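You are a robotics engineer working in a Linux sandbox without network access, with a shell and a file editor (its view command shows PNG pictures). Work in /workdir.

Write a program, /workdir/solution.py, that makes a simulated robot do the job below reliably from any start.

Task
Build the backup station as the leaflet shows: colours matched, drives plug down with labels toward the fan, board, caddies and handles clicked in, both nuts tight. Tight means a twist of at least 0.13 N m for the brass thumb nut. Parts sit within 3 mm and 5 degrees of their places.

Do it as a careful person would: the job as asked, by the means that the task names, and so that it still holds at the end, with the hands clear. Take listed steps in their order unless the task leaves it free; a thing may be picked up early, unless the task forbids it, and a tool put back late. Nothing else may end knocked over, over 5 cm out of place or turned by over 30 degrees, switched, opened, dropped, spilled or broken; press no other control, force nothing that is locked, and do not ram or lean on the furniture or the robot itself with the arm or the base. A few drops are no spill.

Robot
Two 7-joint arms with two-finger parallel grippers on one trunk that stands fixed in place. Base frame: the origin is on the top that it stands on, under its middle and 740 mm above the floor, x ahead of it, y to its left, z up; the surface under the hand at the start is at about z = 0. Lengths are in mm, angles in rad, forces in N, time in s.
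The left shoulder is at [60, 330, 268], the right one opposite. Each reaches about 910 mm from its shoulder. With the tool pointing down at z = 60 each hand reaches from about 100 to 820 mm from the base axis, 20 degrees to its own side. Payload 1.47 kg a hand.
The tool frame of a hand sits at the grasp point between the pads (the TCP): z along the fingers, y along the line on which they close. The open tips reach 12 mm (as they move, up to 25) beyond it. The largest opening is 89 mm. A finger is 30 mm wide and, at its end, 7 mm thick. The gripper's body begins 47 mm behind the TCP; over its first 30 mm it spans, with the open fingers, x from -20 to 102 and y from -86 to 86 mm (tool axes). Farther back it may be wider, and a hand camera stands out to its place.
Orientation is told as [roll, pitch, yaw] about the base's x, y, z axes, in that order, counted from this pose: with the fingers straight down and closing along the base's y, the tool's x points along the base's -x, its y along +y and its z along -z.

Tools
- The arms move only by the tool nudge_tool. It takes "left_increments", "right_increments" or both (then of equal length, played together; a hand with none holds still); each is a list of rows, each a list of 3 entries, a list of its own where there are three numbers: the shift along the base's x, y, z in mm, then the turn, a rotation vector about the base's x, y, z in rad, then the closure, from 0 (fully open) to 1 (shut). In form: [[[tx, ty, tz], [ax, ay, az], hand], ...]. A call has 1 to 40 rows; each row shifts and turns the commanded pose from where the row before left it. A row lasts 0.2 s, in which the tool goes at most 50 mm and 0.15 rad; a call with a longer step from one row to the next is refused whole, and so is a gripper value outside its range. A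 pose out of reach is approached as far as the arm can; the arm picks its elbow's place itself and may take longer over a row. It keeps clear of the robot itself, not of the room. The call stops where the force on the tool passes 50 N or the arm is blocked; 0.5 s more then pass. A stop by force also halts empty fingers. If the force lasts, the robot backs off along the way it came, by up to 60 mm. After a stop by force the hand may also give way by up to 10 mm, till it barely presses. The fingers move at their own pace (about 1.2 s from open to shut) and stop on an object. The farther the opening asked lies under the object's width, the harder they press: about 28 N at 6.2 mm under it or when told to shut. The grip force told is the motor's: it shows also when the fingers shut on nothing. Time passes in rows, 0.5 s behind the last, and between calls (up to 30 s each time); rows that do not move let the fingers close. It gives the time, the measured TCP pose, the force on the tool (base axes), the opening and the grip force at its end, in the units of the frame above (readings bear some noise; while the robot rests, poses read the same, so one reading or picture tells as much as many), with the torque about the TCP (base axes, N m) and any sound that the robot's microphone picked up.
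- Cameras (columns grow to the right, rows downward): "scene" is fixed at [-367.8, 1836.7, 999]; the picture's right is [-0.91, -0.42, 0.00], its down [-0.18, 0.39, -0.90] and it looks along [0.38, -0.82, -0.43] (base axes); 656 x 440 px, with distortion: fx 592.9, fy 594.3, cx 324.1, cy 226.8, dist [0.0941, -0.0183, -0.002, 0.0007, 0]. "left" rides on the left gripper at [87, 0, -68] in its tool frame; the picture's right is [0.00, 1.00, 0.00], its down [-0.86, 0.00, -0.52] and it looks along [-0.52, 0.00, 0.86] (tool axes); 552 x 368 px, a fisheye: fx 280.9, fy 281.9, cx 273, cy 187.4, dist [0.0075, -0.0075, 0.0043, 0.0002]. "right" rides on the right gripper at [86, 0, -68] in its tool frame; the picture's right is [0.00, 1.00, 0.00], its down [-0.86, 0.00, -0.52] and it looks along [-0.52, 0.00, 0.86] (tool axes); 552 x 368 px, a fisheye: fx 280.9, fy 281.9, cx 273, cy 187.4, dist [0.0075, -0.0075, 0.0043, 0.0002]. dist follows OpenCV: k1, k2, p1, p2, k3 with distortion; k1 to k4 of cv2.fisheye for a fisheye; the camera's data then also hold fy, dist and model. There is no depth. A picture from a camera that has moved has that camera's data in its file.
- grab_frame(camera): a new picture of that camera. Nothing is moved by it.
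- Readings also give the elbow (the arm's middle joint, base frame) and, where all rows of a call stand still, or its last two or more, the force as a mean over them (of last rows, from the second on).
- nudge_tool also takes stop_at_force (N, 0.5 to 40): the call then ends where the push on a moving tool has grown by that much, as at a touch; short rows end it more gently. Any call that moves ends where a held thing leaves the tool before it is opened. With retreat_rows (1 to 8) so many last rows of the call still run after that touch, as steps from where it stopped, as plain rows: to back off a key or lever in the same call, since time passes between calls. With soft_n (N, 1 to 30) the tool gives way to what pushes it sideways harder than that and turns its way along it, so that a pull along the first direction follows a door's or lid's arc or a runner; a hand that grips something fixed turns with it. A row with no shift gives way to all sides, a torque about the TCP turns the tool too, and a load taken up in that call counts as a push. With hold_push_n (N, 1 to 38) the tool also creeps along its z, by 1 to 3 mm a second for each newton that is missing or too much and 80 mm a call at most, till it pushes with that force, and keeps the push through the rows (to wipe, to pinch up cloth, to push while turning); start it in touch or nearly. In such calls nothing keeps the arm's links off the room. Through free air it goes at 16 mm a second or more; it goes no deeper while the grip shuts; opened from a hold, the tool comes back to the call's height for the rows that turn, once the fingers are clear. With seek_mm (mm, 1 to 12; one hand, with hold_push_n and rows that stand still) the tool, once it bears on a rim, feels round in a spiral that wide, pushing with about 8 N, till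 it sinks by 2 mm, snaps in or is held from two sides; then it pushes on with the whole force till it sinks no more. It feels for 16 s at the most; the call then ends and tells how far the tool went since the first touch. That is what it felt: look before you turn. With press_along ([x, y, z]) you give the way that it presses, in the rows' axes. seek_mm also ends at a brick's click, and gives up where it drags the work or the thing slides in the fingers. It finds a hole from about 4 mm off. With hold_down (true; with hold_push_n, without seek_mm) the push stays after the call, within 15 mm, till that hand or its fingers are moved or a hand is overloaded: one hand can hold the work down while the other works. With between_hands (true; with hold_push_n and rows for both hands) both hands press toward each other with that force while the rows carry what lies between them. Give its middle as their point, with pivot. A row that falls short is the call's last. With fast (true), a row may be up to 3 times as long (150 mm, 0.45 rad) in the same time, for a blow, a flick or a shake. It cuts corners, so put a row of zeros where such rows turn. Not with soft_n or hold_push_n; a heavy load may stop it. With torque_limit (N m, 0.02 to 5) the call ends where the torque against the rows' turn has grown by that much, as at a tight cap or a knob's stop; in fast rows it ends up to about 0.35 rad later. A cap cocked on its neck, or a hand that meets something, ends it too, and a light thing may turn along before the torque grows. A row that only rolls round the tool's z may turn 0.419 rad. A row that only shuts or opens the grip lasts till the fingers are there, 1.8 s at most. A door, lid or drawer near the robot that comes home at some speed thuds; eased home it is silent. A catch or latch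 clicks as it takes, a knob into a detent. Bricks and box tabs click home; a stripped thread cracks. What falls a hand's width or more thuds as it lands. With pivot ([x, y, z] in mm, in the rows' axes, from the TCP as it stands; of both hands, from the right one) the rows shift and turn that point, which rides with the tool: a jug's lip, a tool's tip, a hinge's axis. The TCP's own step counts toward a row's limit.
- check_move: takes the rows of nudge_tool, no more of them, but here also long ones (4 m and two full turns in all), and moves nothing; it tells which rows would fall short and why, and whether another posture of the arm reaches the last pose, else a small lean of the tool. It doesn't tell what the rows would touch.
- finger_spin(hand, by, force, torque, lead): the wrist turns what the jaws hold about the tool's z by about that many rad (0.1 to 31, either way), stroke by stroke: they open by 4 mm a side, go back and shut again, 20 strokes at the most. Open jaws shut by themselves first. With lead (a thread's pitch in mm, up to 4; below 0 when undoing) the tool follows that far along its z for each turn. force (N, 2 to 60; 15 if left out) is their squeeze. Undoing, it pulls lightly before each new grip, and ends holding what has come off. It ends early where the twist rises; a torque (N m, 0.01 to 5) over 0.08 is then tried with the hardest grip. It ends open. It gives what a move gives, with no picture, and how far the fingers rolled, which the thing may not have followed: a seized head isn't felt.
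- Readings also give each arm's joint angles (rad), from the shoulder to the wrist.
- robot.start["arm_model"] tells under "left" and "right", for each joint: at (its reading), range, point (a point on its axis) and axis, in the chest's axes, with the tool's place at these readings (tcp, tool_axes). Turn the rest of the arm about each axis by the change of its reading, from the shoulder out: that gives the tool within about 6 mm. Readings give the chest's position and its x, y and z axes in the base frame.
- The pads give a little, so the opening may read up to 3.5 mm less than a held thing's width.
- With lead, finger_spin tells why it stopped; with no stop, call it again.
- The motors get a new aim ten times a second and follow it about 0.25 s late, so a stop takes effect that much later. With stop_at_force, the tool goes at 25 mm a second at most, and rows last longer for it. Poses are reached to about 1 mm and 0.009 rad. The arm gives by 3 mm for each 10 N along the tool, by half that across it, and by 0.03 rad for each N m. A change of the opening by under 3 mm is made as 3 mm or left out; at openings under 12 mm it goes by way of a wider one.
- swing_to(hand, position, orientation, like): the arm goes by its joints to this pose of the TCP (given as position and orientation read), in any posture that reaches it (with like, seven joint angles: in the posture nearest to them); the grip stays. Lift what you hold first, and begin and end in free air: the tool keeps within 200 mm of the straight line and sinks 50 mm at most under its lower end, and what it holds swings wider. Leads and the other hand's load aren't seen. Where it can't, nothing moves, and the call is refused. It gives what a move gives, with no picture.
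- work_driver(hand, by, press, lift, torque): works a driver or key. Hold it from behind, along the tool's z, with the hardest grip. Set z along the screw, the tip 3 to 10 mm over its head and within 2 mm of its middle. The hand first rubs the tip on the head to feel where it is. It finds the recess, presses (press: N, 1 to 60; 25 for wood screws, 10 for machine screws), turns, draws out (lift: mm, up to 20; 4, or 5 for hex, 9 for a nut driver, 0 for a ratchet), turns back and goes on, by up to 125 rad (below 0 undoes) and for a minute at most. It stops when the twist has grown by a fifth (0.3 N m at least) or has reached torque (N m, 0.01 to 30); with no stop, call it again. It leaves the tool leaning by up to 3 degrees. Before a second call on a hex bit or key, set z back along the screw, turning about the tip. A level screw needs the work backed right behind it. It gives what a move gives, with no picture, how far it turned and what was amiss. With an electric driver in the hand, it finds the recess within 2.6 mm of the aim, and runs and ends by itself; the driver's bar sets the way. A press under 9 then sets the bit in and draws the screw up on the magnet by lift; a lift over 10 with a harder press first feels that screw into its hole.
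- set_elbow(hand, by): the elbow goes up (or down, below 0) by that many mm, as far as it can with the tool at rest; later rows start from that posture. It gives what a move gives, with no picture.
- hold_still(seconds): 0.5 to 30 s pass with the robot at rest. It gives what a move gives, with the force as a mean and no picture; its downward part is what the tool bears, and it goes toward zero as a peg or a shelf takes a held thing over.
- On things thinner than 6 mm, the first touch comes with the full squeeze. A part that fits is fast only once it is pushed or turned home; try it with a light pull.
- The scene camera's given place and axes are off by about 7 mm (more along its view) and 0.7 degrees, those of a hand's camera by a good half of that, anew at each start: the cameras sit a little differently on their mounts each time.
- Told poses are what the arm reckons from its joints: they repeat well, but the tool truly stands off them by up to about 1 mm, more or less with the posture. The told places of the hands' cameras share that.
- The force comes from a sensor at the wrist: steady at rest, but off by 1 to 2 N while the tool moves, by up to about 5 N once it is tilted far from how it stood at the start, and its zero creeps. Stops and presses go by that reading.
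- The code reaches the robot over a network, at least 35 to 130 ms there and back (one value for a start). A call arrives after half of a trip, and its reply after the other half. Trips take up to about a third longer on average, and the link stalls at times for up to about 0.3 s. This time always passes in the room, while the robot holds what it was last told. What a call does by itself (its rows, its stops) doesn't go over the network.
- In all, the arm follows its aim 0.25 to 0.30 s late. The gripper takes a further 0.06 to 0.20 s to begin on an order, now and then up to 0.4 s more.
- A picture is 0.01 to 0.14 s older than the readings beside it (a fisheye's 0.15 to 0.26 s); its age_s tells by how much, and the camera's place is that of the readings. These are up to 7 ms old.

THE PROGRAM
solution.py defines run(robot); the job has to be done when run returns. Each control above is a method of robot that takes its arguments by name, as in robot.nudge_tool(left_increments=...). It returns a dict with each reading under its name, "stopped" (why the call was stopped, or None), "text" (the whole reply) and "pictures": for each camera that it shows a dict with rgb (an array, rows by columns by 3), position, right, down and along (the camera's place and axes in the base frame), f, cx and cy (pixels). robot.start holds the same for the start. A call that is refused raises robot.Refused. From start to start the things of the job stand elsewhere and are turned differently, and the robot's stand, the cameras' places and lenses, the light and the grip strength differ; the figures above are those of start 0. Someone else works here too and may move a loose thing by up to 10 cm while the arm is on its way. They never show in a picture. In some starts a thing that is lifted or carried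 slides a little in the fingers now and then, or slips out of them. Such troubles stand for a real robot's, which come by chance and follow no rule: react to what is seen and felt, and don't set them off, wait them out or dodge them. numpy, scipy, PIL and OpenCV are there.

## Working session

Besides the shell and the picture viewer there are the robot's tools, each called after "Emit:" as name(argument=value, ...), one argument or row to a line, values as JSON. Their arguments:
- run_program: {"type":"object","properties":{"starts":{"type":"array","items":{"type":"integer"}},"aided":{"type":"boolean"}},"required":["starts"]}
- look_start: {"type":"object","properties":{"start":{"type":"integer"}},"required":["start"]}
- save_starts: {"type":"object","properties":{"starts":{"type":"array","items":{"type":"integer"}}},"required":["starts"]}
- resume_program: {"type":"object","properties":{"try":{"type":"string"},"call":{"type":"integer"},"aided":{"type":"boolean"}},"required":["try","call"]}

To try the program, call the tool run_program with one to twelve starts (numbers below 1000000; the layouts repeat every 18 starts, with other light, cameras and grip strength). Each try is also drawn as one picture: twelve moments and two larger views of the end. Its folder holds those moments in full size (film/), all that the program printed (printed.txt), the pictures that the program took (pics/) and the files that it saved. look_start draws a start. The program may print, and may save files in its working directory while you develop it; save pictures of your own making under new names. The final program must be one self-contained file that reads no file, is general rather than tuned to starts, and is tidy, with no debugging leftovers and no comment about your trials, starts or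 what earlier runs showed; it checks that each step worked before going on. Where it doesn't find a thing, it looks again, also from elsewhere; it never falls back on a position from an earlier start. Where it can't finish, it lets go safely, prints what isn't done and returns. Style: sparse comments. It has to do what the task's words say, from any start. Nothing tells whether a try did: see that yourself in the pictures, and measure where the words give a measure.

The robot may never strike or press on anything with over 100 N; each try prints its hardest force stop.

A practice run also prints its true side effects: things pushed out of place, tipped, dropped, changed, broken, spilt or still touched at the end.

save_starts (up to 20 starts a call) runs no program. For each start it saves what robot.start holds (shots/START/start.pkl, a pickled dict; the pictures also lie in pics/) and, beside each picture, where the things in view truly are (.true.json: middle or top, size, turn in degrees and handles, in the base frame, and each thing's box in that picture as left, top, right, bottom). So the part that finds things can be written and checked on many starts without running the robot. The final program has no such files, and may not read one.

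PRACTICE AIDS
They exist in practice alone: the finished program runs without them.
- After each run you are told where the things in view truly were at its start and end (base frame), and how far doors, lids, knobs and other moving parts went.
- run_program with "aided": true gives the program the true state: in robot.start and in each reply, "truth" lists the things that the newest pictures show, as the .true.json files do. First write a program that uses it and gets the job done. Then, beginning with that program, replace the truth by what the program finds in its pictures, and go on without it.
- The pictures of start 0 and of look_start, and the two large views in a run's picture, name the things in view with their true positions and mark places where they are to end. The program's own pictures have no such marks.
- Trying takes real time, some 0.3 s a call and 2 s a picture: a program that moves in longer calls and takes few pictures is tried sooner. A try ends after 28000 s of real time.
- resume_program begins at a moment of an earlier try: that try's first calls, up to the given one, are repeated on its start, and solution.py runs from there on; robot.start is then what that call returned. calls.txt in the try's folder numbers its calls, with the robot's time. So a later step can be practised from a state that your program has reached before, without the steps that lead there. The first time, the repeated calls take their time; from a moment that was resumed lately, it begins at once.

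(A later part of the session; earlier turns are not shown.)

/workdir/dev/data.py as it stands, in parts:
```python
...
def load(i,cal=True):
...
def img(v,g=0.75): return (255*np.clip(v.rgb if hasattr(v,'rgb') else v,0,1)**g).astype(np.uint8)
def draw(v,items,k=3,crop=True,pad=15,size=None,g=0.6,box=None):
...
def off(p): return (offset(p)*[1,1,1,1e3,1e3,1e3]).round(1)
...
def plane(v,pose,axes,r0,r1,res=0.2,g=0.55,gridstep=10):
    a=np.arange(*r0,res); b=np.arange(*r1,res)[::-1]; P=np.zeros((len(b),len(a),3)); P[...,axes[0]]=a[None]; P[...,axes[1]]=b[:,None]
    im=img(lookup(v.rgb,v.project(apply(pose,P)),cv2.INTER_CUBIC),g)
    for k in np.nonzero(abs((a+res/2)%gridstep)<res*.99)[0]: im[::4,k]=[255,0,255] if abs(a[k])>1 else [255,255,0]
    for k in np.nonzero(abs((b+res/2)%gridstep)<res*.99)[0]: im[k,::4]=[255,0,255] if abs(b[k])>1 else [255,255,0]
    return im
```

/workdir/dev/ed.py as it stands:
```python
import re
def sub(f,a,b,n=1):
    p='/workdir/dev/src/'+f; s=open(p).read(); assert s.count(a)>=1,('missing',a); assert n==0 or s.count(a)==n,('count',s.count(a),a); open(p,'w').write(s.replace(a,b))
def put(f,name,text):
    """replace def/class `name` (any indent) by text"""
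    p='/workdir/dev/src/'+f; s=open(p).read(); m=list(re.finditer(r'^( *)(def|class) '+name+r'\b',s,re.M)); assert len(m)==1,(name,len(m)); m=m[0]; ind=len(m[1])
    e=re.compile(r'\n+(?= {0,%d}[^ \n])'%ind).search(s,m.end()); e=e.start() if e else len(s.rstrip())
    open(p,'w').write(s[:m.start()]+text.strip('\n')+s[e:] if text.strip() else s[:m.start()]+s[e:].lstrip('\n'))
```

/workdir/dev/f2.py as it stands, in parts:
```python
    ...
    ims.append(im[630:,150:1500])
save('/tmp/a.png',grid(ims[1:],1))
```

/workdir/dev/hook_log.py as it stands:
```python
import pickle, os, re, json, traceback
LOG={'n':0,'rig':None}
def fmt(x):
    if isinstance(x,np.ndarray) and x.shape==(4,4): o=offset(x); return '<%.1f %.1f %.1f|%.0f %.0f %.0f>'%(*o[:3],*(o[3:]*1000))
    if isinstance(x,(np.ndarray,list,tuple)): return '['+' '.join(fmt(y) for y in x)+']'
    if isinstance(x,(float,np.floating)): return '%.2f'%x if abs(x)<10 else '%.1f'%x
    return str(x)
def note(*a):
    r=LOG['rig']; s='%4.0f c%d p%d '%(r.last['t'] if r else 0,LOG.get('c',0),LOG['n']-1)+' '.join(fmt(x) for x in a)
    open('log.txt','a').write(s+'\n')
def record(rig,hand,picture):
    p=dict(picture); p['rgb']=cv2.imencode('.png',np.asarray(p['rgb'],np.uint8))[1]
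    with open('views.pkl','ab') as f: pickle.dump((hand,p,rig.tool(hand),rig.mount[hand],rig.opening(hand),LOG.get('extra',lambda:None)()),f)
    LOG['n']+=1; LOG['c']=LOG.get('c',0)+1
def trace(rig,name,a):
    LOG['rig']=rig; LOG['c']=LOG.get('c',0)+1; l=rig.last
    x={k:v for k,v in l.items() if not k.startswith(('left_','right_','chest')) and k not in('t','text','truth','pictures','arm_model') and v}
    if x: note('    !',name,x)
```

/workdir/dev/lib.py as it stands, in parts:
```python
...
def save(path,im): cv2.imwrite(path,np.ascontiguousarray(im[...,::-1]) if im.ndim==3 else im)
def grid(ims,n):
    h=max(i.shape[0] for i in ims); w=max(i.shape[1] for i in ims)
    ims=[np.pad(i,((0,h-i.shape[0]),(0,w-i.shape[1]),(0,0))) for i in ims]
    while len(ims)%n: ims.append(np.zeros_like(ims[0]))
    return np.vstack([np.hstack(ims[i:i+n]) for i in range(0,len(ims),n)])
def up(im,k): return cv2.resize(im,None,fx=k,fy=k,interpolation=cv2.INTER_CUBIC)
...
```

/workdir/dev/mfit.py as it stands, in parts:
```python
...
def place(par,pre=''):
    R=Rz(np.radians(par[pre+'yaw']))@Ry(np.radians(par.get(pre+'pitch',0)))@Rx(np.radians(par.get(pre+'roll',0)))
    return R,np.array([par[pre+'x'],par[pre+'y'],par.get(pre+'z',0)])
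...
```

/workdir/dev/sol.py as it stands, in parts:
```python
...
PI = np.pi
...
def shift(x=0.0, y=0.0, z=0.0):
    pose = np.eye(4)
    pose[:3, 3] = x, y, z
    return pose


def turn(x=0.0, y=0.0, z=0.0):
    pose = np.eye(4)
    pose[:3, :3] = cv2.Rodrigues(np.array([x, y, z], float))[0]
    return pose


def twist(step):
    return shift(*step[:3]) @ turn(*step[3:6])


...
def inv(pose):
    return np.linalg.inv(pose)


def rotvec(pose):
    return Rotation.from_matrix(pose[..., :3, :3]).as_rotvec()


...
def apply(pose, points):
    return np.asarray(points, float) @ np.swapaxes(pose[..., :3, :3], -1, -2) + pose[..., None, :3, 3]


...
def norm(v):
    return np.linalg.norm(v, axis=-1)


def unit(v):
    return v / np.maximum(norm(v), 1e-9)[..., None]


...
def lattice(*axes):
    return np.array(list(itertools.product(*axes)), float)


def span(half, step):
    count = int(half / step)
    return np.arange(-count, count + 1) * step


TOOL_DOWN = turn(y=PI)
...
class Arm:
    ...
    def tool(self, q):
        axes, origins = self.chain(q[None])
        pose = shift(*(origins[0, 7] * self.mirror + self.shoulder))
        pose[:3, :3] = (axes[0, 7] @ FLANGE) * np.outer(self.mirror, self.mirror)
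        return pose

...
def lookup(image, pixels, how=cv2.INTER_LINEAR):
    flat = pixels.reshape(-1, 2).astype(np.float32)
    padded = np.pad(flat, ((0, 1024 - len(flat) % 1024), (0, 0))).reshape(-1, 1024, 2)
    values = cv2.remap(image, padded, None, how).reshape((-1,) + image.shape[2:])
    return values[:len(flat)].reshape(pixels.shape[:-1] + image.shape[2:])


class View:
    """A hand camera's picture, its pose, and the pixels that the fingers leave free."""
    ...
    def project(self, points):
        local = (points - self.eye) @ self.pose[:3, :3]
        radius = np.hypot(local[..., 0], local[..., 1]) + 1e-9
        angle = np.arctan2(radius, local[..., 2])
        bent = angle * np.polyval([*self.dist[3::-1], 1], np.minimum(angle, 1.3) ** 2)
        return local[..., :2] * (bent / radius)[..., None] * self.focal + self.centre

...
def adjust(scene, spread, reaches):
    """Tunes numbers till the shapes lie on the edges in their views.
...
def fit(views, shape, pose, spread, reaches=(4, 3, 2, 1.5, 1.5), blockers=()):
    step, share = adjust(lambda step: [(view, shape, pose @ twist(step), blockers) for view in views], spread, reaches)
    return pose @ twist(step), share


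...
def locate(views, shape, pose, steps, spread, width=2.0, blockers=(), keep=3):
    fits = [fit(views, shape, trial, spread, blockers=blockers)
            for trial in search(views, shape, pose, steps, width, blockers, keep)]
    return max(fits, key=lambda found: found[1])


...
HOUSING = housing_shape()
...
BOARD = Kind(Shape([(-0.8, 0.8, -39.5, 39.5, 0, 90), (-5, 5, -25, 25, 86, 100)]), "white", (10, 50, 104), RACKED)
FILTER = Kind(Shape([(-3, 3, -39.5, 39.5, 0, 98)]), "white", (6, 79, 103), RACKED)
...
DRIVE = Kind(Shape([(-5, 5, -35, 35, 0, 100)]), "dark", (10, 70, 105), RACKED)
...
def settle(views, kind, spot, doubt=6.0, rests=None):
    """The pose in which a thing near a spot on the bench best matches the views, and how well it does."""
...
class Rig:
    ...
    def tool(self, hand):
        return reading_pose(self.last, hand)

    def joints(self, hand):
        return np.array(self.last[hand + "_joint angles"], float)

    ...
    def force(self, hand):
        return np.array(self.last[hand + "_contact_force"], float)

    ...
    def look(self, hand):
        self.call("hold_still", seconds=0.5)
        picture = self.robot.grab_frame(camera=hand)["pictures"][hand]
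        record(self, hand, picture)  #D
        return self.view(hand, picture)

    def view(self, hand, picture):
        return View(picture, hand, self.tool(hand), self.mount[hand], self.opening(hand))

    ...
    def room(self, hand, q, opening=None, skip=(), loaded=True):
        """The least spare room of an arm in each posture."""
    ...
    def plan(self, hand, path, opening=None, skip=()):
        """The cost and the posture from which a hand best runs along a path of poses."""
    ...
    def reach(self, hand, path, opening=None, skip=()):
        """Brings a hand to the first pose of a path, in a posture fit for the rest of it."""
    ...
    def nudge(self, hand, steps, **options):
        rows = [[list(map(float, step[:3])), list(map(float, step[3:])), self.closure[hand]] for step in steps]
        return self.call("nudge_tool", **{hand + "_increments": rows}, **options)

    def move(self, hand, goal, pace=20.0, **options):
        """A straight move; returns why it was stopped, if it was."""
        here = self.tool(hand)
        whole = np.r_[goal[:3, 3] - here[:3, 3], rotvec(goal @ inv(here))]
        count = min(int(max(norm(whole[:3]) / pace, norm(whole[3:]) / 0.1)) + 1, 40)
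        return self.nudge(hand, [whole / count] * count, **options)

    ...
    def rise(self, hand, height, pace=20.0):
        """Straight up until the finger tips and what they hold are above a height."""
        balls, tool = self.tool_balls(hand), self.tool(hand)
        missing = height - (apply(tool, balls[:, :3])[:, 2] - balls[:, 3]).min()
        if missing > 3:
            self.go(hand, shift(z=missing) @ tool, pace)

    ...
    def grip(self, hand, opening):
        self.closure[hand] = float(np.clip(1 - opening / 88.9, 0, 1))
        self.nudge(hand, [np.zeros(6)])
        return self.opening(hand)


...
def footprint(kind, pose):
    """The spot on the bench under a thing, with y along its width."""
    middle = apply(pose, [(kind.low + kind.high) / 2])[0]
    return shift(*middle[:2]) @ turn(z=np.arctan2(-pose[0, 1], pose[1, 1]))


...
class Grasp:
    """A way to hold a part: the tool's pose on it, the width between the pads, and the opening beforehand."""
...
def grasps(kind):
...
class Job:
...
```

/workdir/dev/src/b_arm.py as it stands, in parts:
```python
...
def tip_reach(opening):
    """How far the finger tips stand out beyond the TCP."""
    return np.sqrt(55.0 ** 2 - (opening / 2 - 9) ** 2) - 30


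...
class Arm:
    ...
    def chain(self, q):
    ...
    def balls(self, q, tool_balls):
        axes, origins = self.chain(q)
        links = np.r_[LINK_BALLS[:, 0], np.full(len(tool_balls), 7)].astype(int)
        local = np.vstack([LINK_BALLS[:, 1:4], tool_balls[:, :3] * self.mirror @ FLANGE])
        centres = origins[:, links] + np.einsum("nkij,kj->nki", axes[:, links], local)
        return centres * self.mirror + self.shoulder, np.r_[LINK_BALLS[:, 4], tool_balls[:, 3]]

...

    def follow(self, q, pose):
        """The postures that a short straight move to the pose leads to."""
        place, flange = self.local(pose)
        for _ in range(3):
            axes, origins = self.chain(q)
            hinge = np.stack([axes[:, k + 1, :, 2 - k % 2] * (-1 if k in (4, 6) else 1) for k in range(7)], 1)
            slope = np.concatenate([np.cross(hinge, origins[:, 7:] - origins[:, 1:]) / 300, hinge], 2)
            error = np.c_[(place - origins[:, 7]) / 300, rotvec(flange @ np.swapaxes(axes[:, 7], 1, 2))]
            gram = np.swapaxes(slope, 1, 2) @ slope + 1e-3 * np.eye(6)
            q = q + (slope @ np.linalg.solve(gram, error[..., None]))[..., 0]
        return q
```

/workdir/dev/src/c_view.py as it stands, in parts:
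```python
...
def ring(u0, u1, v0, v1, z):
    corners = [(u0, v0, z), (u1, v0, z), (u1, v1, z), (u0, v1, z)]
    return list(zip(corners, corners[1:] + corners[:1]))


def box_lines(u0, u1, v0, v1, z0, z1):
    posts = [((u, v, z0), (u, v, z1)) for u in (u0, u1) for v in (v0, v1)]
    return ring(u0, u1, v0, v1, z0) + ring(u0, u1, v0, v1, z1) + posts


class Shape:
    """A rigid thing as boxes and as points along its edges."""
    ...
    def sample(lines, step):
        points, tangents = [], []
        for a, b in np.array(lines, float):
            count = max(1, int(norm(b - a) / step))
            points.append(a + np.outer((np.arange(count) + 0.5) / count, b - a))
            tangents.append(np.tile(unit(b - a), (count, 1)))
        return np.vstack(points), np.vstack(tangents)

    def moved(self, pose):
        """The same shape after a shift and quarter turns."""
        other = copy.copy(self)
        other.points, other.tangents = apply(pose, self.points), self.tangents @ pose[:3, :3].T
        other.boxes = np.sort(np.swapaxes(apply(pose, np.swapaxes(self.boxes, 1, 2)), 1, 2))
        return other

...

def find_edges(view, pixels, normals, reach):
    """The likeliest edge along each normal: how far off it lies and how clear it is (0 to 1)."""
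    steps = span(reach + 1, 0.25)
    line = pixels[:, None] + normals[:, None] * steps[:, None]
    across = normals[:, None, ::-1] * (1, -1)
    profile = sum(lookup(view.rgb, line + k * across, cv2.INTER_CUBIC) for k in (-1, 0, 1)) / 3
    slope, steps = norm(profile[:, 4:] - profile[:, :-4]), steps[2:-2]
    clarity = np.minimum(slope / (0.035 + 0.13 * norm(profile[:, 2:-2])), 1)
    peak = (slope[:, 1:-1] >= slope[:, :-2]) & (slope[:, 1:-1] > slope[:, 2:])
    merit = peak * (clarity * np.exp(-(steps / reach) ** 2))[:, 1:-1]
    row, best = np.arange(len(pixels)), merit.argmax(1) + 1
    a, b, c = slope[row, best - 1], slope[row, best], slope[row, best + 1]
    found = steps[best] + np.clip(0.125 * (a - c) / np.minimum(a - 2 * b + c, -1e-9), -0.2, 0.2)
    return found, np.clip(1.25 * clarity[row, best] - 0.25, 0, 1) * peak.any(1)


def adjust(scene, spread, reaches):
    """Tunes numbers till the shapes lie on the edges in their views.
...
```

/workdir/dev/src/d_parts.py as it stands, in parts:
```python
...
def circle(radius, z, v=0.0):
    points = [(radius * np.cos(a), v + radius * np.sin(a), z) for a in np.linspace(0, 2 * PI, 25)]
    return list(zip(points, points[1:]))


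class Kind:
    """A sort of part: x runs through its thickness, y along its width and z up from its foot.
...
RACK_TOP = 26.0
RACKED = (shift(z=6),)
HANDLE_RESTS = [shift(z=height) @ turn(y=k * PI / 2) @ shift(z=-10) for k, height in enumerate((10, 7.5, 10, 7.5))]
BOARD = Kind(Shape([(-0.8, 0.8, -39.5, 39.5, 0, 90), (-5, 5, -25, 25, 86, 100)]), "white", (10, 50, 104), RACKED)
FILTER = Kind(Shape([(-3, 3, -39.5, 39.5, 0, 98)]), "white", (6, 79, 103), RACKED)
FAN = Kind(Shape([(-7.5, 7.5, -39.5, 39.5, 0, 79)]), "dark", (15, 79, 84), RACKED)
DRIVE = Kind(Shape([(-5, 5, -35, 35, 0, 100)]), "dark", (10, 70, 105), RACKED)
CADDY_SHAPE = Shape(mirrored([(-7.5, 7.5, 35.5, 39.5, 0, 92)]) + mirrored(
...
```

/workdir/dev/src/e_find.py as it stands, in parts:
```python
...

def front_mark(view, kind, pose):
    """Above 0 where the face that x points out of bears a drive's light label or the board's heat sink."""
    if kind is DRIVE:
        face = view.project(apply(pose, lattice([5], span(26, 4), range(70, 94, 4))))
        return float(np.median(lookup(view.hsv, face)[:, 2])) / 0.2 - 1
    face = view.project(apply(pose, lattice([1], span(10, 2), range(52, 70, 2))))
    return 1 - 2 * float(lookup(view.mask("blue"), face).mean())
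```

```bash
cd /workdir/runs/009_start1; cat > /workdir/dev/lg <<'E'
#!/bin/bash
grep -E '^ *[0-9]+ c' $1/log.txt | sed -E "s/\"(right|left) joints allow[^]]*\],? ?//; s/'stops so far': '[^']*',? ?//; s/'stopped': \"stopped in row[^\"]*\",? ?//" | grep -v '{}$' | sed -E 's/^ *[0-9]+ //; s/ +/ /g; s/(\.[0-9])0/\1/g'
E
chmod +x /workdir/dev/lg; /workdir/dev/lg . | awk '/== fan/{f=1} /== green/{f=0} /== red/{f=1} f' | cut -c1-130; tail -5 log.txt; tail -3 calls.txt | cut -c1-200
```

```text
c136 p31 == fan
c136 p31 sighting 0.41 <479.9 167.4 5.8|-1 0 1494>
c140 p32 close right 0.74 [1.18 0.0]
c149 p33 in hand 0.82 <0.1 -0.0 -0.4|-0 -0 -1>
c149 p33 housing 0.67 <-0.1 0.0 -0.0|-0 0 1>
c152 p34 in hand 0.82 <0.2 0.0 -0.2|2 -1 1>
c152 p34 housing 0.64 <-0.1 -0.0 -0.1|-0 0 -1>
c156 p34 start foot <60.4 -0.1 104.2|-2 2 3140> tips 174.7 F [0.4 -0.2 -0.3] op 14.8
c157 p34 entry foot <60.4 -0.2 86.9|7 -2 -3141> tips 157.4 F [0.4 -1.4 -0.4] op 14.8
c158 p34 ! nudge_tool {'stopped in row 12 (right hand)': "the force on the tool changed by as much as was asked; the commanded pos
c158 p34 run foot <60.3 0.7 42.9|1 -1 3141> tips 113.4 F [1.0 -2.2 0.1] op 14.8
c159 p34 ! nudge_tool {'stopped in row 8 (right hand)': "the force on the tool changed by as much as was asked; the commanded pose
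c159 p34 bottom foot <60.5 0.4 42.6|5 -5 -3141> tips 113.1 F [1.2 -1.4 0.6] op 14.8
c162 p35 open foot <60.2 0.3 42.0|2 9 -3141> tips 112.5 F [0.2 0.0 0.2] op 19.9
c168 p36 ! nudge_tool {'stopped in row 17 (right hand)': "the force on the tool changed by as much as was asked; the commanded pos
c168 p36 touch foot <59.5 1.6 36.2|5 12 -3141> tips 107.4 F [0.2 0.2 0.6] op 0.0
c169 p36 push 10 foot <57.6 2.2 31.8|10 9 -3137> tips 103.0 F [-1.0 2.6 9.3] op 0.0
c169 p36 t: 257.7
c171 p36 ! nudge_tool {'stopped in row 6 (right hand)': "the force on the tool changed by as much as was asked; the commanded pose
c171 p36 touch foot <59.4 0.9 36.5|-1 -2 -3137> tips 107.7 F [0.3 0.2 0.6] op 0.0
c174 p37 == blue
c174 p37 sighting 0.43 <393.3 -288.0 6.2|0 -2 1522>
c178 p38 close right 0.71 [0.78 0.0]
c189 p39 in hand 0.76 <0.5 -0.1 -0.3|-7 -10 -1>
c189 p39 housing 0.77 <0.5 0.4 -0.1|-0 0 -8>
c192 p40 in hand 0.78 <-0.0 -0.0 -0.1|-0 1 -0>
c192 p40 housing 0.79 <-0.2 0.5 -0.1|0 -0 1>
c196 p40 start foot <32.3 -0.3 104.6|-3 3 -3> tips 175.0 F [-0.1 -0.5 -0.1] op 14.8
c197 p40 entry foot <32.4 0.2 87.4|-3 3 -3> tips 157.8 F [0.1 0.0 0.4] op 14.8
c198 p40 run foot <31.8 -0.1 11.1|-1 1 -3> tips 81.5 F [-1.1 -1.0 2.9] op 14.8
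c199 p40 ! nudge_tool {'stopped in row 6 (right hand)': "the force on the tool changed by as much as was asked; the commanded pose
c199 p40 bottom foot <31.9 -0.3 11.1|-3 1 -3> tips 81.5 F [-0.3 -0.9 1.4] op 14.8
c202 p41 open foot <30.0 -0.6 11.5|-1 5 1> tips 81.9 F [0.5 3.0 0.0] op 19.6
c208 p42 ! nudge_tool {'stopped in row 24 (right hand)': "the force on the tool changed by as much as was asked; the commanded pos
c208 p42 touch foot <31.8 -0.4 20.8|-1 1 -2> tips 91.5 F [0.2 -0.3 0.9] op 5.9
c209 p42 push 12 foot <30.7 0.3 20.0|2 6 -0> tips 90.7 F [-4.1 -1.3 11.9] op 5.9
c210 p42 ! nudge_tool {'heard': 'snap', }
c210 p42 push 24 foot <22.4 0.4 15.7|5 20 1> tips 86.2 F [-4.6 8.1 20.8] op 10.1
c211 p42 push 36 foot <21.8 0.7 15.2|11 17 1> tips 85.7 F [-12.9 0.4 36.7] op 10.9
c211 p42 t: 323.3
c212 p42 ! nudge_tool {'stopped': 'stopped in row 3 (right hand): the held thing left the tool; the commanded pose is now the meas
c213 p42 ! nudge_tool {'stopped in row 4 (right hand)': "the force on the tool changed by as much as was asked; the commanded pose
c213 p42 touch foot <24.9 0.4 18.0|4 13 -1> tips 88.6 F [-0.1 -1.1 2.0] op 7.6
c299 p55 == red
c299 p55 sighting 0.38 <395.0 -243.2 6.0|1 -0 1525>
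c304 p56 close left 0.57 [0.29 0.0]
c315 p57 in hand 0.7 <0.9 -0.3 -1.3|2 -6 8>
c315 p57 housing 0.85 <-1.0 -1.6 0.2|0 0 -2>
c318 p58 in hand 0.7 <0.1 -0.1 -0.1|-1 -0 2>
c318 p58 housing 0.83 <-0.1 -0.2 0.1|-0 0 -0>
c322 p58 start foot <-52.2 1.1 104.5|11 2 3139> tips 175.4 F [0.4 0.4 -0.4] op 14.8
c323 p58 entry foot <-51.7 0.4 88.2|11 2 3139> tips 159.1 F [-0.3 0.6 -0.4] op 14.8
c324 p58 run foot <-52.2 0.6 12.0|8 2 3137> tips 82.9 F [-0.9 3.7 4.1] op 14.8
c325 p58 ! nudge_tool {'stopped in row 5 (left hand)': "the force on the tool changed by as much as was asked; the commanded pose 
c325 p58 bottom foot <-52.4 0.4 12.1|11 2 3137> tips 83.0 F [-0.3 1.1 0.5] op 14.8
c328 p59 open foot <-52.2 0.6 12.1|8 2 3137> tips 83.0 F [0.3 0.0 0.3] op 19.9
c334 p60 ! nudge_tool {'stopped in row 24 (left hand)': "the force on the tool changed by as much as was asked; the commanded pose
c334 p60 touch foot <-51.6 1.0 20.6|8 2 3139> tips 91.8 F [0.3 0.4 0.4] op 5.9
c335 p60 push 12 foot <-47.3 2.1 18.8|-6 -4 3133> tips 90.0 F [-2.0 -2.0 11.4] op 6.7
c336 p60 ! nudge_tool {'heard': 'snap', }
c336 p60 push 24 foot <-41.1 1.8 12.5|-19 -7 3136> tips 83.4 F [-4.9 -6.5 16.4] op 15.1
c337 p60 push 36 foot <-41.7 1.8 12.8|-8 -6 3134> tips 83.7 F [-13.4 -2.4 35.5] op 15.1
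c337 p60 t: 513.5
c338 p60 ! nudge_tool {'stopped': 'stopped in row 3 (left hand): the held thing left the tool; the commanded pose is now the measu
c339 p60 ! nudge_tool {'stopped in row 3 (left hand)': "the force on the tool changed by as much as was asked; the commanded pose 
c339 p60 touch foot <-44.4 1.6 17.4|-6 -1 3136> tips 88.7 F [-0.1 3.3 2.3] op 5.3
c342 p61 == drive
c342 p61 sighting 0.37 <491.5 324.6 5.9|0 -0 1503>
c346 p62 close left 0.47 [8.9 0.0]
c352 p64 front [-0.28 -0.0]
c355 p65 close left 0.4 [8.31 0.27]
c355 p65 sighting 0.35 <485.3 249.1 6.0|-0 0 1527>
c358 p66 close left 0.58 [1.72 0.03]
c364 p68 front [0.41 -0.55]
c367 p69 close left 0.59 [0.28 0.0]
c378 p70 in hand 0.67 <0.9 0.2 1.5|0 -8 0>
c378 p70 housing 0.9 <0.3 0.8 0.1|-0 0 -0>
c381 p71 in hand 0.68 <-0.2 0.0 0.3|1 1 1>
c381 p71 housing 0.95 <0.2 0.0 0.2|0 0 1>
c385 p71 start foot <32.1 -0.8 103.8|-1 1 -3> tips 186.1 F [0.3 0.3 -1.5] op 69.7
c386 p71 entry foot <32.9 -0.8 86.8|-1 1 -3> tips 169.1 F [0.3 0.2 -1.3] op 69.7
c387 p71 run foot <32.8 -0.5 26.3|1 -1 -1> tips 108.6 F [1.7 0.1 -1.0] op 69.7
c390 p72 open foot <32.9 -0.5 26.4|1 -1 -3> tips 110.3 F [0.4 0.2 -0.4] op 75.3
c396 p73 ! nudge_tool {'stopped in row 9 (left hand)': "the force on the tool changed by as much as was asked; the commanded pose 
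c396 p73 touch foot <34.0 -0.1 37.9|1 -1 -1> tips 114.4 F [0.2 0.4 0.6] op 0.0
c397 p73 push 12 foot <34.7 0.6 37.8|4 -3 -2> tips 114.3 F [-3.2 2.7 11.9] op 0.0
c398 p73 push 24 foot <34.7 0.7 37.8|4 -3 -2> tips 114.3 F [-9.5 7.7 24.5] op 0.0
c399 p73 push 36 foot <34.8 0.8 37.8|4 -3 -2> tips 114.3 F [-14.5 12.3 36.6] op 0.0
c399 p73 t: 597.8
c401 p73 ! nudge_tool {'stopped in row 4 (left hand)': "the force on the tool changed by as much as was asked; the commanded pose 
c401 p73 touch foot <33.8 0.6 38.1|6 -3 -1> tips 114.6 F [0.3 0.2 0.0] op 0.0
c404 p74 == drive
c404 p74 sighting 0.37 <491.5 324.6 5.9|0 -0 1503>
c408 p75 close left 0.55 [1.9 0.02]
c414 p77 front [-0.2 0.23]
c417 p78 close left 0.6 [3.03 0.01]
c428 p79 in hand 0.78 <-0.1 -0.3 0.6|-1 0 2>
c428 p79 housing 0.94 <-0.4 0.0 0.2|-0 -0 -1>
c431 p80 in hand 0.61 <-0.1 -0.0 0.1|-2 -3 2>
c431 p80 housing 0.96 <-0.1 0.0 0.4|0 -0 -0>
c435 p80 start foot <3.1 0.4 104.7|2 3 -5> tips 186.0 F [0.5 0.7 -1.6] op 70.0
c436 p80 ! nudge_tool {'stopped in row 9 (left hand)': "the force on the tool changed by as much as was asked; the commanded pose 
c436 p80 entry foot <3.6 0.3 99.1|1 3 -1> tips 180.4 F [-0.1 0.5 -0.2] op 70.0
c439 p81 ! nudge_tool {'the left tool went since the first touch': [0.3, 1.3, -77.3], }
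c439 p81 t: 655.9
c439 p81 seek foot <3.6 -0.2 21.5|-4 -11 20> tips 102.8 F [1.1 0.3 2.4] op 70.0
c440 p81 run foot <3.5 -0.3 23.5|2 -16 21> tips 104.8 F [1.9 -1.4 -2.6] op 70.0
c443 p82 open foot <2.4 -0.8 24.0|-5 -6 21> tips 106.9 F [0.1 0.3 -0.3] op 75.3
c449 p83 ! nudge_tool {'stopped in row 9 (left hand)': "the force on the tool changed by as much as was asked; the commanded pose 
c449 p83 touch foot <1.6 -0.6 39.0|-5 -6 21> tips 114.5 F [0.0 0.1 0.2] op 0.0
c450 p83 push 12 foot <2.4 0.4 38.8|-2 -7 21> tips 114.3 F [-4.0 1.8 11.1] op 0.0
c451 p83 push 24 foot <2.5 0.6 38.8|-2 -7 21> tips 114.3 F [-9.0 6.9 23.5] op 0.0
c452 p83 push 36 foot <2.5 1.2 38.6|-0 -5 23> tips 114.1 F [-14.4 12.6 36.2] op 0.0
c452 p83 t: 673.6
c454 p83 ! nudge_tool {'stopped in row 3 (left hand)': "the force on the tool changed by as much as was asked; the commanded pose 
c454 p83 touch foot <2.3 -0.5 38.8|-5 -6 21> tips 114.3 F [0.5 0.3 0.2] op 0.0
c457 p84 == drive
c457 p84 sighting 0.29 <470.9 808.4 6.0|-1 0 3081>
c462 p85 close left 0.38 [7.2 0.01]
c462 p85 sighting 0.27 <518.5 291.8 6.0|0 1 -73>
c465 p86 close left 0.18 [11.7 0.22]
c465 p86 sighting 0.23 <469.1 703.2 6.0|1 0 3101>
c468 p87 close left 0.3 [4.98 0.01]
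c468 p87 sighting 0.21 <385.2 730.4 6.0|0 -0 -176>
c471 p88 close left 0.27 [2.98 0.19]
c471 p88 sighting 0.19 <438.3 689.5 6.0|0 0 1379>
c474 p89 close left 0.24 [11.4 0.13]
c474 p89 Traceback (most recent call last):
                              ~~~~~~~~~~~~~^^^^^^^^^^^^^
  File "solution.py", line 1094, in approach
    raise Trouble("it was not found")
<run_path>.Trouble: it was not found

472 704.3 s swing_to
473 705.4 s hold_still
474 705.5 s grab_frame
```

```bash
cd /workdir/dev; grep -c heard ../runs/009_start1/log.txt; grep heard ../runs/009_start1/log.txt | sed -E 's/\{.*heard/heard/' | cut -c1-60; cat >> data.py <<'E'
class Run:
    def __init__(s,run):
        s.raw=[]; f=open(glob.glob(f'/workdir/runs/{run}')[0]+'/views.pkl','rb')
        while 1:
            try: s.raw.append(pickle.load(f))
            except EOFError: break
    def __getitem__(s,k):
        h,p,T,M,o,x=s.raw[k]; p=dict(p); p['rgb']=cv2.imdecode(p['rgb'],1); v=View(p,h,T,M,o); v.extra=x; return v
E
cat > t.py <<'E'
from data import *
R=Run('009*'); H=shift(476,2,.7)@turn(z=-1.585)
ims=[]
for k in (24,28):
    v=R[k]; P,sh=locate([v],HOUSING,H,lattice(span(5,1),span(5,1),[0],[0],[0],span(.03,.01)),(2,2,.3,.001,.001,.01)); print(sh,apply(inv(P),[v.eye]))
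    if k==28: ims.append(plane(v,P@shift(z=98.5),(0,1),(40,115),(-50,50),.2,.5,10))
for k in (8,9,10,11,12,13,14,15):
    v=R[k]; P,sh=fit([v],HOUSING,H,(2,2,.3,.001,.001,.01),(7,5,3,2,1.5)); e=apply(inv(P),[v.eye])[0]; print(k,sh,e)
    if e[0]>50: ims.append(plane(v,P@shift(z=98.5),(0,1),(40,115),(-50,50),.2,.4,10))
ims.append(up(img(R[28],.45)[30:197,190:360],3))
save('/tmp/a.png',np.hstack([i[:500] for i in ims]))
E
./py t.py
```

```text
4
 321 c210 p42     ! nudge_tool heard': 'snap', 'stops so far
 382 c252 p48     ! nudge_tool heard': 'snap', 'stops so far
 448 c294 p54     ! nudge_tool heard': 'snap', 'stops so far
 511 c336 p60     ! nudge_tool heard': 'snap', 'stops so far
0.82856727 [[-84.65 -90.08 240.37]]
0.7790791 [[ 79.27 -70.57 278.02]]
8 0.9608561 [ 73.89  -5.7  298.76]
9 0.86925226 [  4.59  74.84 259.12]
10 0.91126996 [-75.17   5.63 298.67]
11 0.7815776 [ -6.7  -74.19 259.47]
12 0.92004985 [ 67.48   1.57 303.94]
13 0.86435866 [ -0.35  69.97 263.86]
14 0.84969497 [-66.27  -0.03 303.72]
15 0.7925539 [  1.57 -68.12 264.33]
```

View /tmp/a.png

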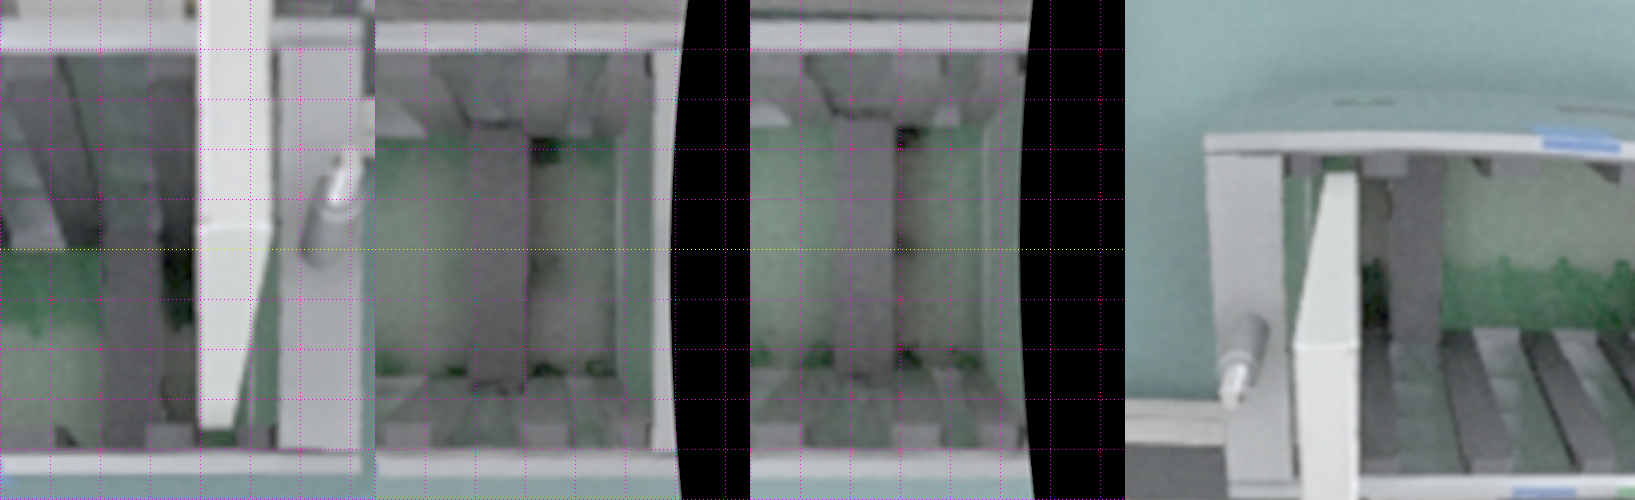

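```bash
cd /workdir/dev; cat > t.py <<'E'
from data import *
R=Run('009*'); H=shift(476,2,.7)@turn(z=-1.585)
ims=[]
v=R[25]; P,sh=settle([v],FILTER,shift(388,-412)@turn(z=1.53),8); ims.append(draw(v,[(FILTER.shape,P)],k=4,size=520)); print(off(inv(v.tool)@P))
for k in (26,27,28):
    v=R[k]; G=inv(grasps(FILTER)[0].pose)
    st,sh=adjust(lambda s:[(v,FILTER.shape,v.tool@twist(s)@G,())],(3,.4,2,.006,.03,.004),(5,4,3,2,1.5,1.5)); 
    P,_=fit([v],HOUSING,H,(2,2,.3,.001,.001,.01),(7,5,3,2,1.5))
    print(k,off(twist(st)),sh,off(inv(P)@v.tool@G),off(inv(P)@v.tool@twist(st)@G))
    ims.append(draw(v,[(FILTER.shape,v.tool@G),(FILTER.shape,v.tool@twist(st)@G),(HOUSING,P)],k=4,box=(235,60,315,190)))
save('/tmp/a.png',grid(ims,4))
E
./py t.py
```

```text
[   15.3    -0.5   168.6  2236.7 -2204.1    -7.2]
26 [ 3.2  0.3 -2.6  4.3 -4.6  7.1] 0.8691409 [  83.    -0.1  154.4    3.2   -3.1 3140.2] [  83.    -2.8  156.9   -3.6  -10.3 3133.1]
27 [ 3.1  0.3 -2.8  4.1 -0.7  7.3] 0.90976673 [   83.3     2.6   111.6     3.2    14.5 -3135. ] [  83.3   -0.5  114.4   -9.7  -15.6 3140.9]
28 [ 2.6  0.4 -2.4  6.9  0.5  3.1] 0.93294185 [   82.3     4.     98.3    -8.2    17.4 -3135.9] [   82.6     1.3   100.7     2.6    16.6 -3139. ]
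```

View /tmp/a.png

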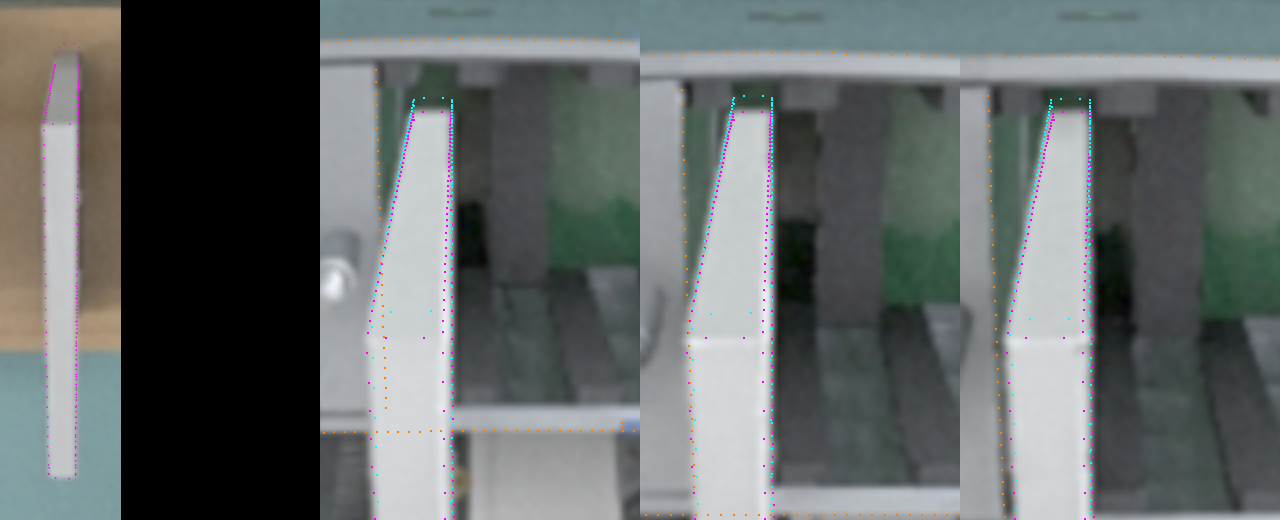

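```bash
cd /workdir/dev; cat > t.py <<'E'
from data import *
R=Run('009*'); ims=[]
for k in (16,17,18,62,63,64): ims.append(up(img(R[k],.6)[0:210,110:440],1))
A=grid(ims,3); ims=[]
for k,K,b in ((20,BOARD,(235,70,315,280)),(71,DRIVE,(170,100,380,310)),(81,DRIVE,(170,100,380,310))):
    v=R[k]; G=inv(grasps(K)[0].pose); ims.append(draw(v,[(K.shape,v.tool@G)],k=2,box=b))
save('/tmp/a.png',grid([A,np.hstack(ims)],1))
E
./py t.py
```

```text
(no output)
```

View /tmp/a.png

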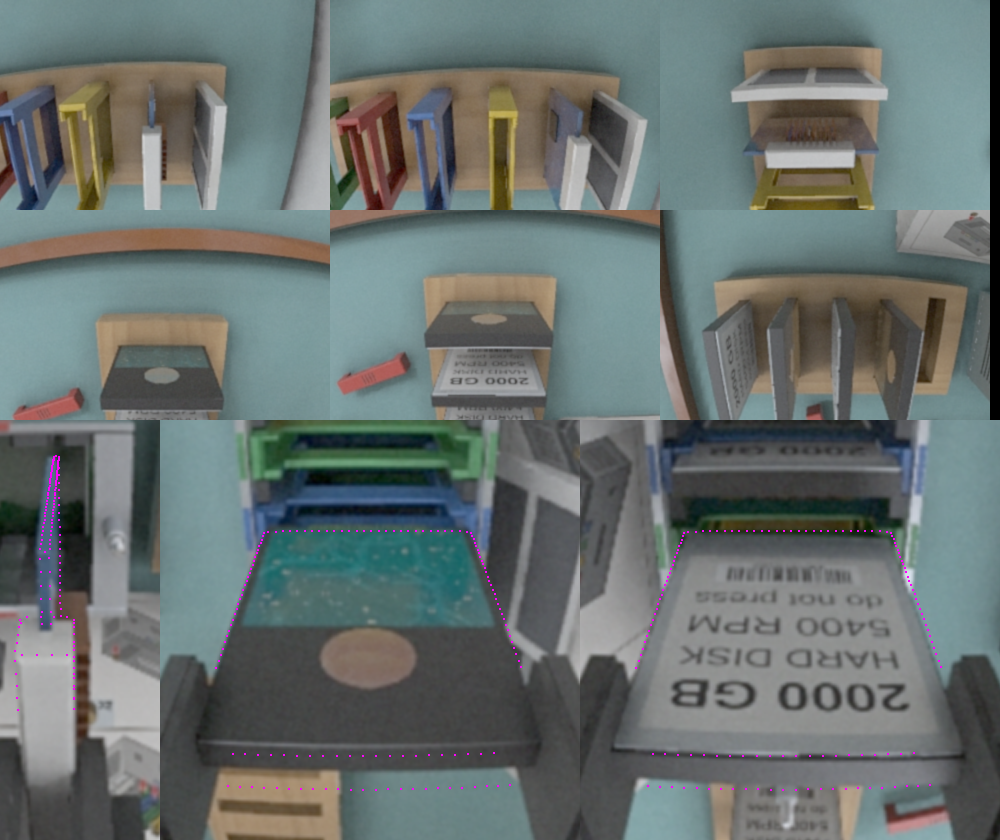

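```bash
cd /workdir/dev; cat > t.py <<'E'
from data import *
R=Run('009*'); ims=[]
def prof(v,a,b,n=200):
    t=np.linspace(0,1,n)[:,None]; return lookup(v.rgb,v.project(a+(b-a)*t),cv2.INTER_CUBIC).mean(-1)
# filter width in gamma / linear
v=R[27]; G=v.tool@inv(grasps(FILTER)[0].pose)
for z in (5,30,50):
    a,b=apply(G,[(-6,39.5,z),(6,39.5,z)]); p=prof(v,a,b,241); o=[]
    for g in (1,2.2):
        q=p**g; m=q[120]; o.append(((q[:120]>(m+q[:15].mean())/2).sum()+(q[120:]>(m+q[-15:].mean())/2).sum())*.05)
    print(z,o)
# drive in rack
V=[R[k] for k in (32,62,63,64,66,67,68,69)]
P=shift(486,249,6)@turn(z=np.radians(86)); 
for v in V[1:]:
    Q,sh=settle([v],DRIVE,footprint(DRIVE,P),4); print(off(inv(P)@Q),round(sh,2),apply(inv(P),[v.eye]).round())
    if abs(apply(inv(P),[v.eye])[0,0])<115: ims.append(draw(v,[(DRIVE.shape,P)],k=3,pad=6,size=400))
save('/tmp/a.png',grid(ims[:6],3))
E
./py t.py; grep -n "^37[0-6] " ../runs/009_start1/calls.txt
```

```text
5 [np.float64(6.4), np.float64(5.95)]
30 [np.float64(6.6000000000000005), np.float64(6.15)]
50 [np.float64(6.9), np.float64(6.6000000000000005)]
[-0.   2.3  0.1  0.6 -2.1 -6.7] 0.57 [[160.   1. 232.]]
[ -2.    1.1  -0.    0.4  -0.  -87.4] 0.43 [[126.  -1. 242.]]
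[ -1.    2.   -0.   -0.1  -0.4 -15.9] 0.57 [[ 13. -76. 242.]]
[ 1.7  0.8  0.  -0.4  0.3 -2.5] 0.58 [[-83.  -2. 232.]]
[-1.4  1.9 -0.  -0.5  0.3 -2.4] 0.46 [[ 58. -74. 243.]]
[ 1.4  1.   0.1  0.7  1.3 -2.1] 0.67 [[-56.  -0. 242.]]
[ 1.5  0.7 -0.  -0.1 -0.  -2. ] 0.59 [[-81.  -0. 232.]]
370:370 553.6 s nudge_tool
371:371 554.5 s nudge_tool
372:372 555.4 s nudge_tool
373:373 558.2 s nudge_tool
374:374 559.9 s nudge_tool
375:375 561.9 s nudge_tool
376:376 567.0 s swing_to
```

View /tmp/a.png

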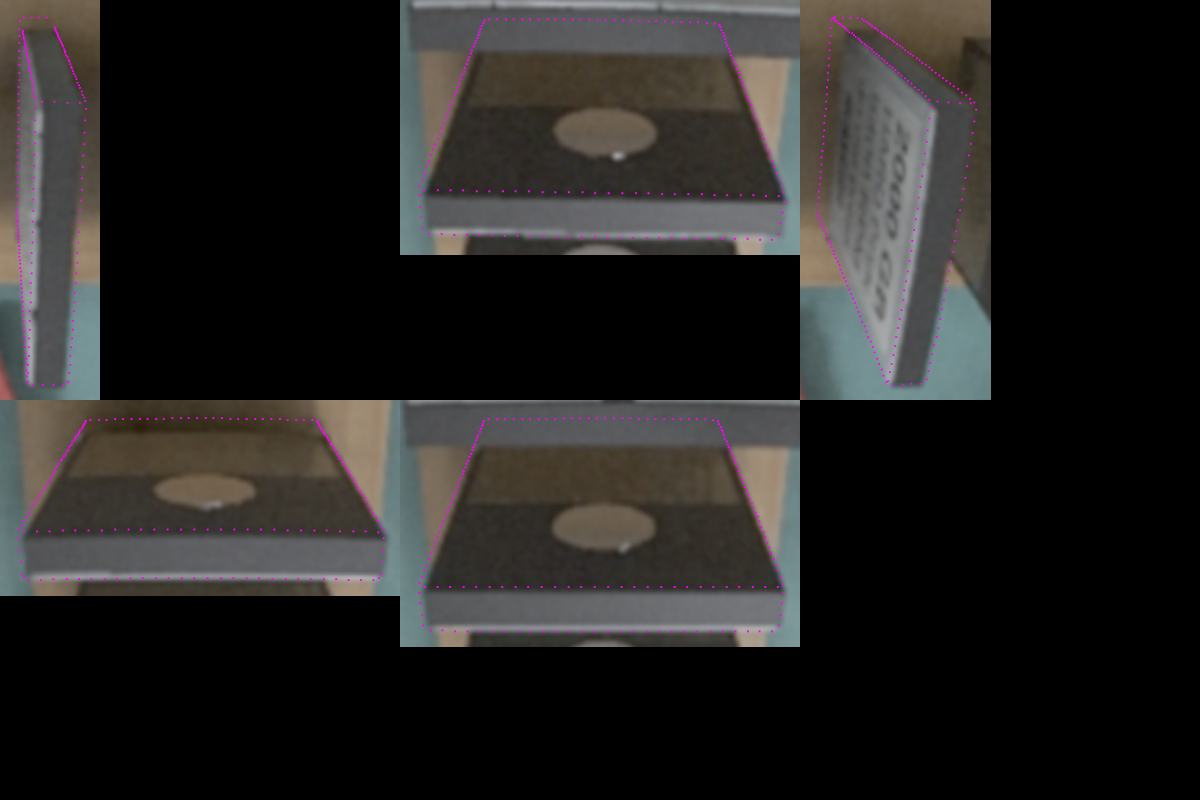

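```bash
cd /workdir/dev
cat > e.py <<'E'
from ed import *
put('c_view.py','find_edges','''
def find_edges(view, pixels, normals, reach):
    """The likeliest edge along each normal: how far off it lies and how clear it is (0 to 1)."""
    steps = span(reach + 1, 0.25)
    line = pixels[:, None] + normals[:, None] * steps[:, None]
    across = normals[:, None, ::-1] * (1, -1)
    light = abs(sum(lookup(view.rgb, line + k * across, cv2.INTER_CUBIC) for k in (-1, 0, 1)) / 3) ** 2
    slope, steps = norm(light[:, 4:] - light[:, :-4]), steps[2:-2]
    shade = np.sqrt(light)
    clarity = np.minimum(norm(shade[:, 4:] - shade[:, :-4]) / (0.035 + 0.13 * norm(shade[:, 2:-2])), 1)
    peak = (slope[:, 1:-1] >= slope[:, :-2]) & (slope[:, 1:-1] > slope[:, 2:])
    merit = peak * (clarity * np.exp(-(steps / reach) ** 2))[:, 1:-1]
    row, best = np.arange(len(pixels)), merit.argmax(1) + 1
    a, b, c = slope[row, best - 1], slope[row, best], slope[row, best + 1]
    found = steps[best] + np.clip(0.125 * (a - c) / np.minimum(a - 2 * b + c, -1e-9), -0.2, 0.2)
    return found, np.clip(1.25 * clarity[row, best] - 0.25, 0, 1) * peak.any(1)
''')
sub('c_view.py','count = max(1, int(norm(b - a) / step))','count = int(max(1, norm(b - a) / step, min(8, 2 * norm(b - a))))')
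sub('d_parts.py','''DRIVE = Kind(Shape([(-5, 5, -35, 35, 0, 100)]), "dark", (10, 70, 105), RACKED)''','''DRIVE_LINES = ring(-4.75, 3.9, -35, 35, 100) + ring(-4.75, 4.75, -35, 35, 0) + box_lines(-4.75, 4.3, -35, 35, 0, 100)[8:]
DRIVE = Kind(Shape([(-4.75, 4.1, -35, 35, 0, 100)], DRIVE_LINES), "dark", (10, 70, 105), RACKED)''')
sub('d_parts.py','np.linspace(0, 2 * PI, 25)','np.linspace(0, 2 * PI, 33)')
sub('d_parts.py','RACKED = (shift(z=6),)\n','RACKED = (shift(z=6),)\nRACK = Shape([(-26, 26, -53, 53, 0, RACK_TOP)], step=50)\n')
put('e_find.py','settle','''
def settle(views, kind, spot, doubt=6.0):
    """The pose in which a thing near a spot on the bench best matches the views, and how well it does."""
    best, sway = (spot, 0.0), doubt / kind.patch[1] * (kind.patch[1] > kind.patch[0])
    steps = lattice(span(doubt, 1), span(doubt, 1), [0], [0], [0], np.unique(np.linspace(-1.5, 1.5, 9) * sway))
    for rest in kind.rests:
        pose, share = locate(views, kind.shape.moved(rest), spot, steps, (3, 3, 0.2, 0.002, 0.002, sway + 1e-4),
                             blockers=[(RACK, spot)] * (kind.rests is RACKED))
        best = max(best, (pose @ rest, share), key=lambda found: found[1])
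    return best
''')
put('e_find.py','front_mark','''
def front_mark(view, kind, pose):
    """Grows with how much the face that x points out of looks like a drive's label or the board's heat sink."""
    if kind.shape is DRIVE.shape:
        face = view.project(apply(pose, lattice([5], span(26, 4), range(70, 94, 4))))
        return np.median(lookup(view.hsv, face)[:, 2])
    red, green, blue = lookup(view.rgb, view.project(apply(pose, lattice([8], span(10, 2), range(62, 78, 2))))).mean(0)
    return (red - blue) / (red + green + blue)
''')
sub('b_arm.py','''    def follow(self, q, pose):''','''    def hinges(self, q):
        """Each joint's axis and the tool's travel per turn about it, and the tool's axes and place."""
        axes, origins = self.chain(q)
        hinge = np.stack([axes[:, k + 1, :, 2 - k % 2] * (-1 if k in (4, 6) else 1) for k in range(7)], 1)
        return hinge, np.cross(hinge, origins[:, 7:] - origins[:, 1:]), axes[:, 7], origins[:, 7]

    def follow(self, q, pose):''')
sub('b_arm.py','''            axes, origins = self.chain(q)
            hinge = np.stack([axes[:, k + 1, :, 2 - k % 2] * (-1 if k in (4, 6) else 1) for k in range(7)], 1)
            slope = np.concatenate([np.cross(hinge, origins[:, 7:] - origins[:, 1:]) / 300, hinge], 2)
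            error = np.c_[(place - origins[:, 7]) / 300, rotvec(flange @ np.swapaxes(axes[:, 7], 1, 2))]
''','''            hinge, travel, axes, origin = self.hinges(q)
            slope = np.concatenate([travel / 300, hinge], 2)
            error = np.c_[(place - origin) / 300, rotvec(flange @ np.swapaxes(axes, 1, 2))]
''')
E
./py e.py
python3 - <<'E'
s=open('/workdir/dev/hook_log.py').read()
s=s.replace("not in('t','text','truth','pictures','arm_model') and v}","not in('t','text','truth','pictures','arm_model','stops so far') and 'allow' not in k and 'in row' not in k and v}\n    if 'stopped' in x: x['stopped']=x['stopped'].split('):')[-1].split(';')[0][:70]\n    if 'as much as' in x.get('stopped',''): del x['stopped']")
open('/workdir/dev/hook_log.py','w').write(s)
E
cat > hook_b.py <<'E'
def run(robot):
    job=Job(robot); rig=job.rig; D=[]
    for h,x,y,yaw in (('right',250,-330,PI),('right',560,-300,PI/2),('left',180,130,PI)):
        rig.grip(h,0); T=shift(x,y)@turn(z=yaw)@TOOL_DOWN
        try:
            rig.reach(h,[shift(z=180)@T,shift(z=35)@T]); rig.move(h,shift(z=32)@T); rig.move(h,shift(z=18)@T,1,stop_at_force=3); c=np.zeros(3); L=[]
            r=unit((rig.arms[h].shoulder-(x,y,0))*(1,1,0)); t=np.cross((0,0,1),r); z=np.array([0,0,-1.])
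            for st in (0*z,2*z+r,2*z+r,2*z+r,2*r,-2*r,-1.5*r,1.5*r,2*t,-2*t,-2*t,2*t,2*z+r,-2*z-r,-2*z-r,-2*z-r):
                s=rig.nudge(h,[np.r_[st,0,0,0],np.zeros(6)]); c=c+st; L.append((c,rig.tool(h),rig.joints(h),rig.force(h),np.array(rig.last[h+'_moment']),s))
            D.append((h,r,t,L)); rig.rise(h,200)
        except Trouble as e: print(e)
    pickle.dump(D,open('comp.pkl','wb'))
    rig.grip('left',79); rig.grip('right',29)
    A=inv(HANDLE_RESTS[1])@shift(z=4+tip_reach(79))@TOOL_DOWN; B=Grasp(-PI/2,10,15,14).pose
    best=min(((rig.plan('left',[P@A],79)[0]+rig.plan('right',[P@b@shift(z=-70),P@b],29)[0],P,b) for b in (B,B@turn(z=PI)) for yaw in span(0.9,.3) for tilt in (.5,.8,1.1) for P in [shift(330,0,260)@turn(z=-PI/2+yaw)@turn(y=tilt)]),key=lambda o:o[0])
    c,P,b=best; print(c,fmt(P))
    rig.reach('left',[P@A]); rig.reach('right',[P@b@shift(z=-70),P@b],skip=('left',))
    for d in (40,20,0,-10):
        print(d,rig.move('right',P@b@shift(z=-d),10,stop_at_force=5),fmt(inv(P@b)@rig.tool('right')),rig.room('right',rig.joints('right')[None]))
    rig.look('right'); rig.look('left')
E
./mk hook_log.py hook_b.py; ./py -c "import solution"
```

```text
(no output)
```

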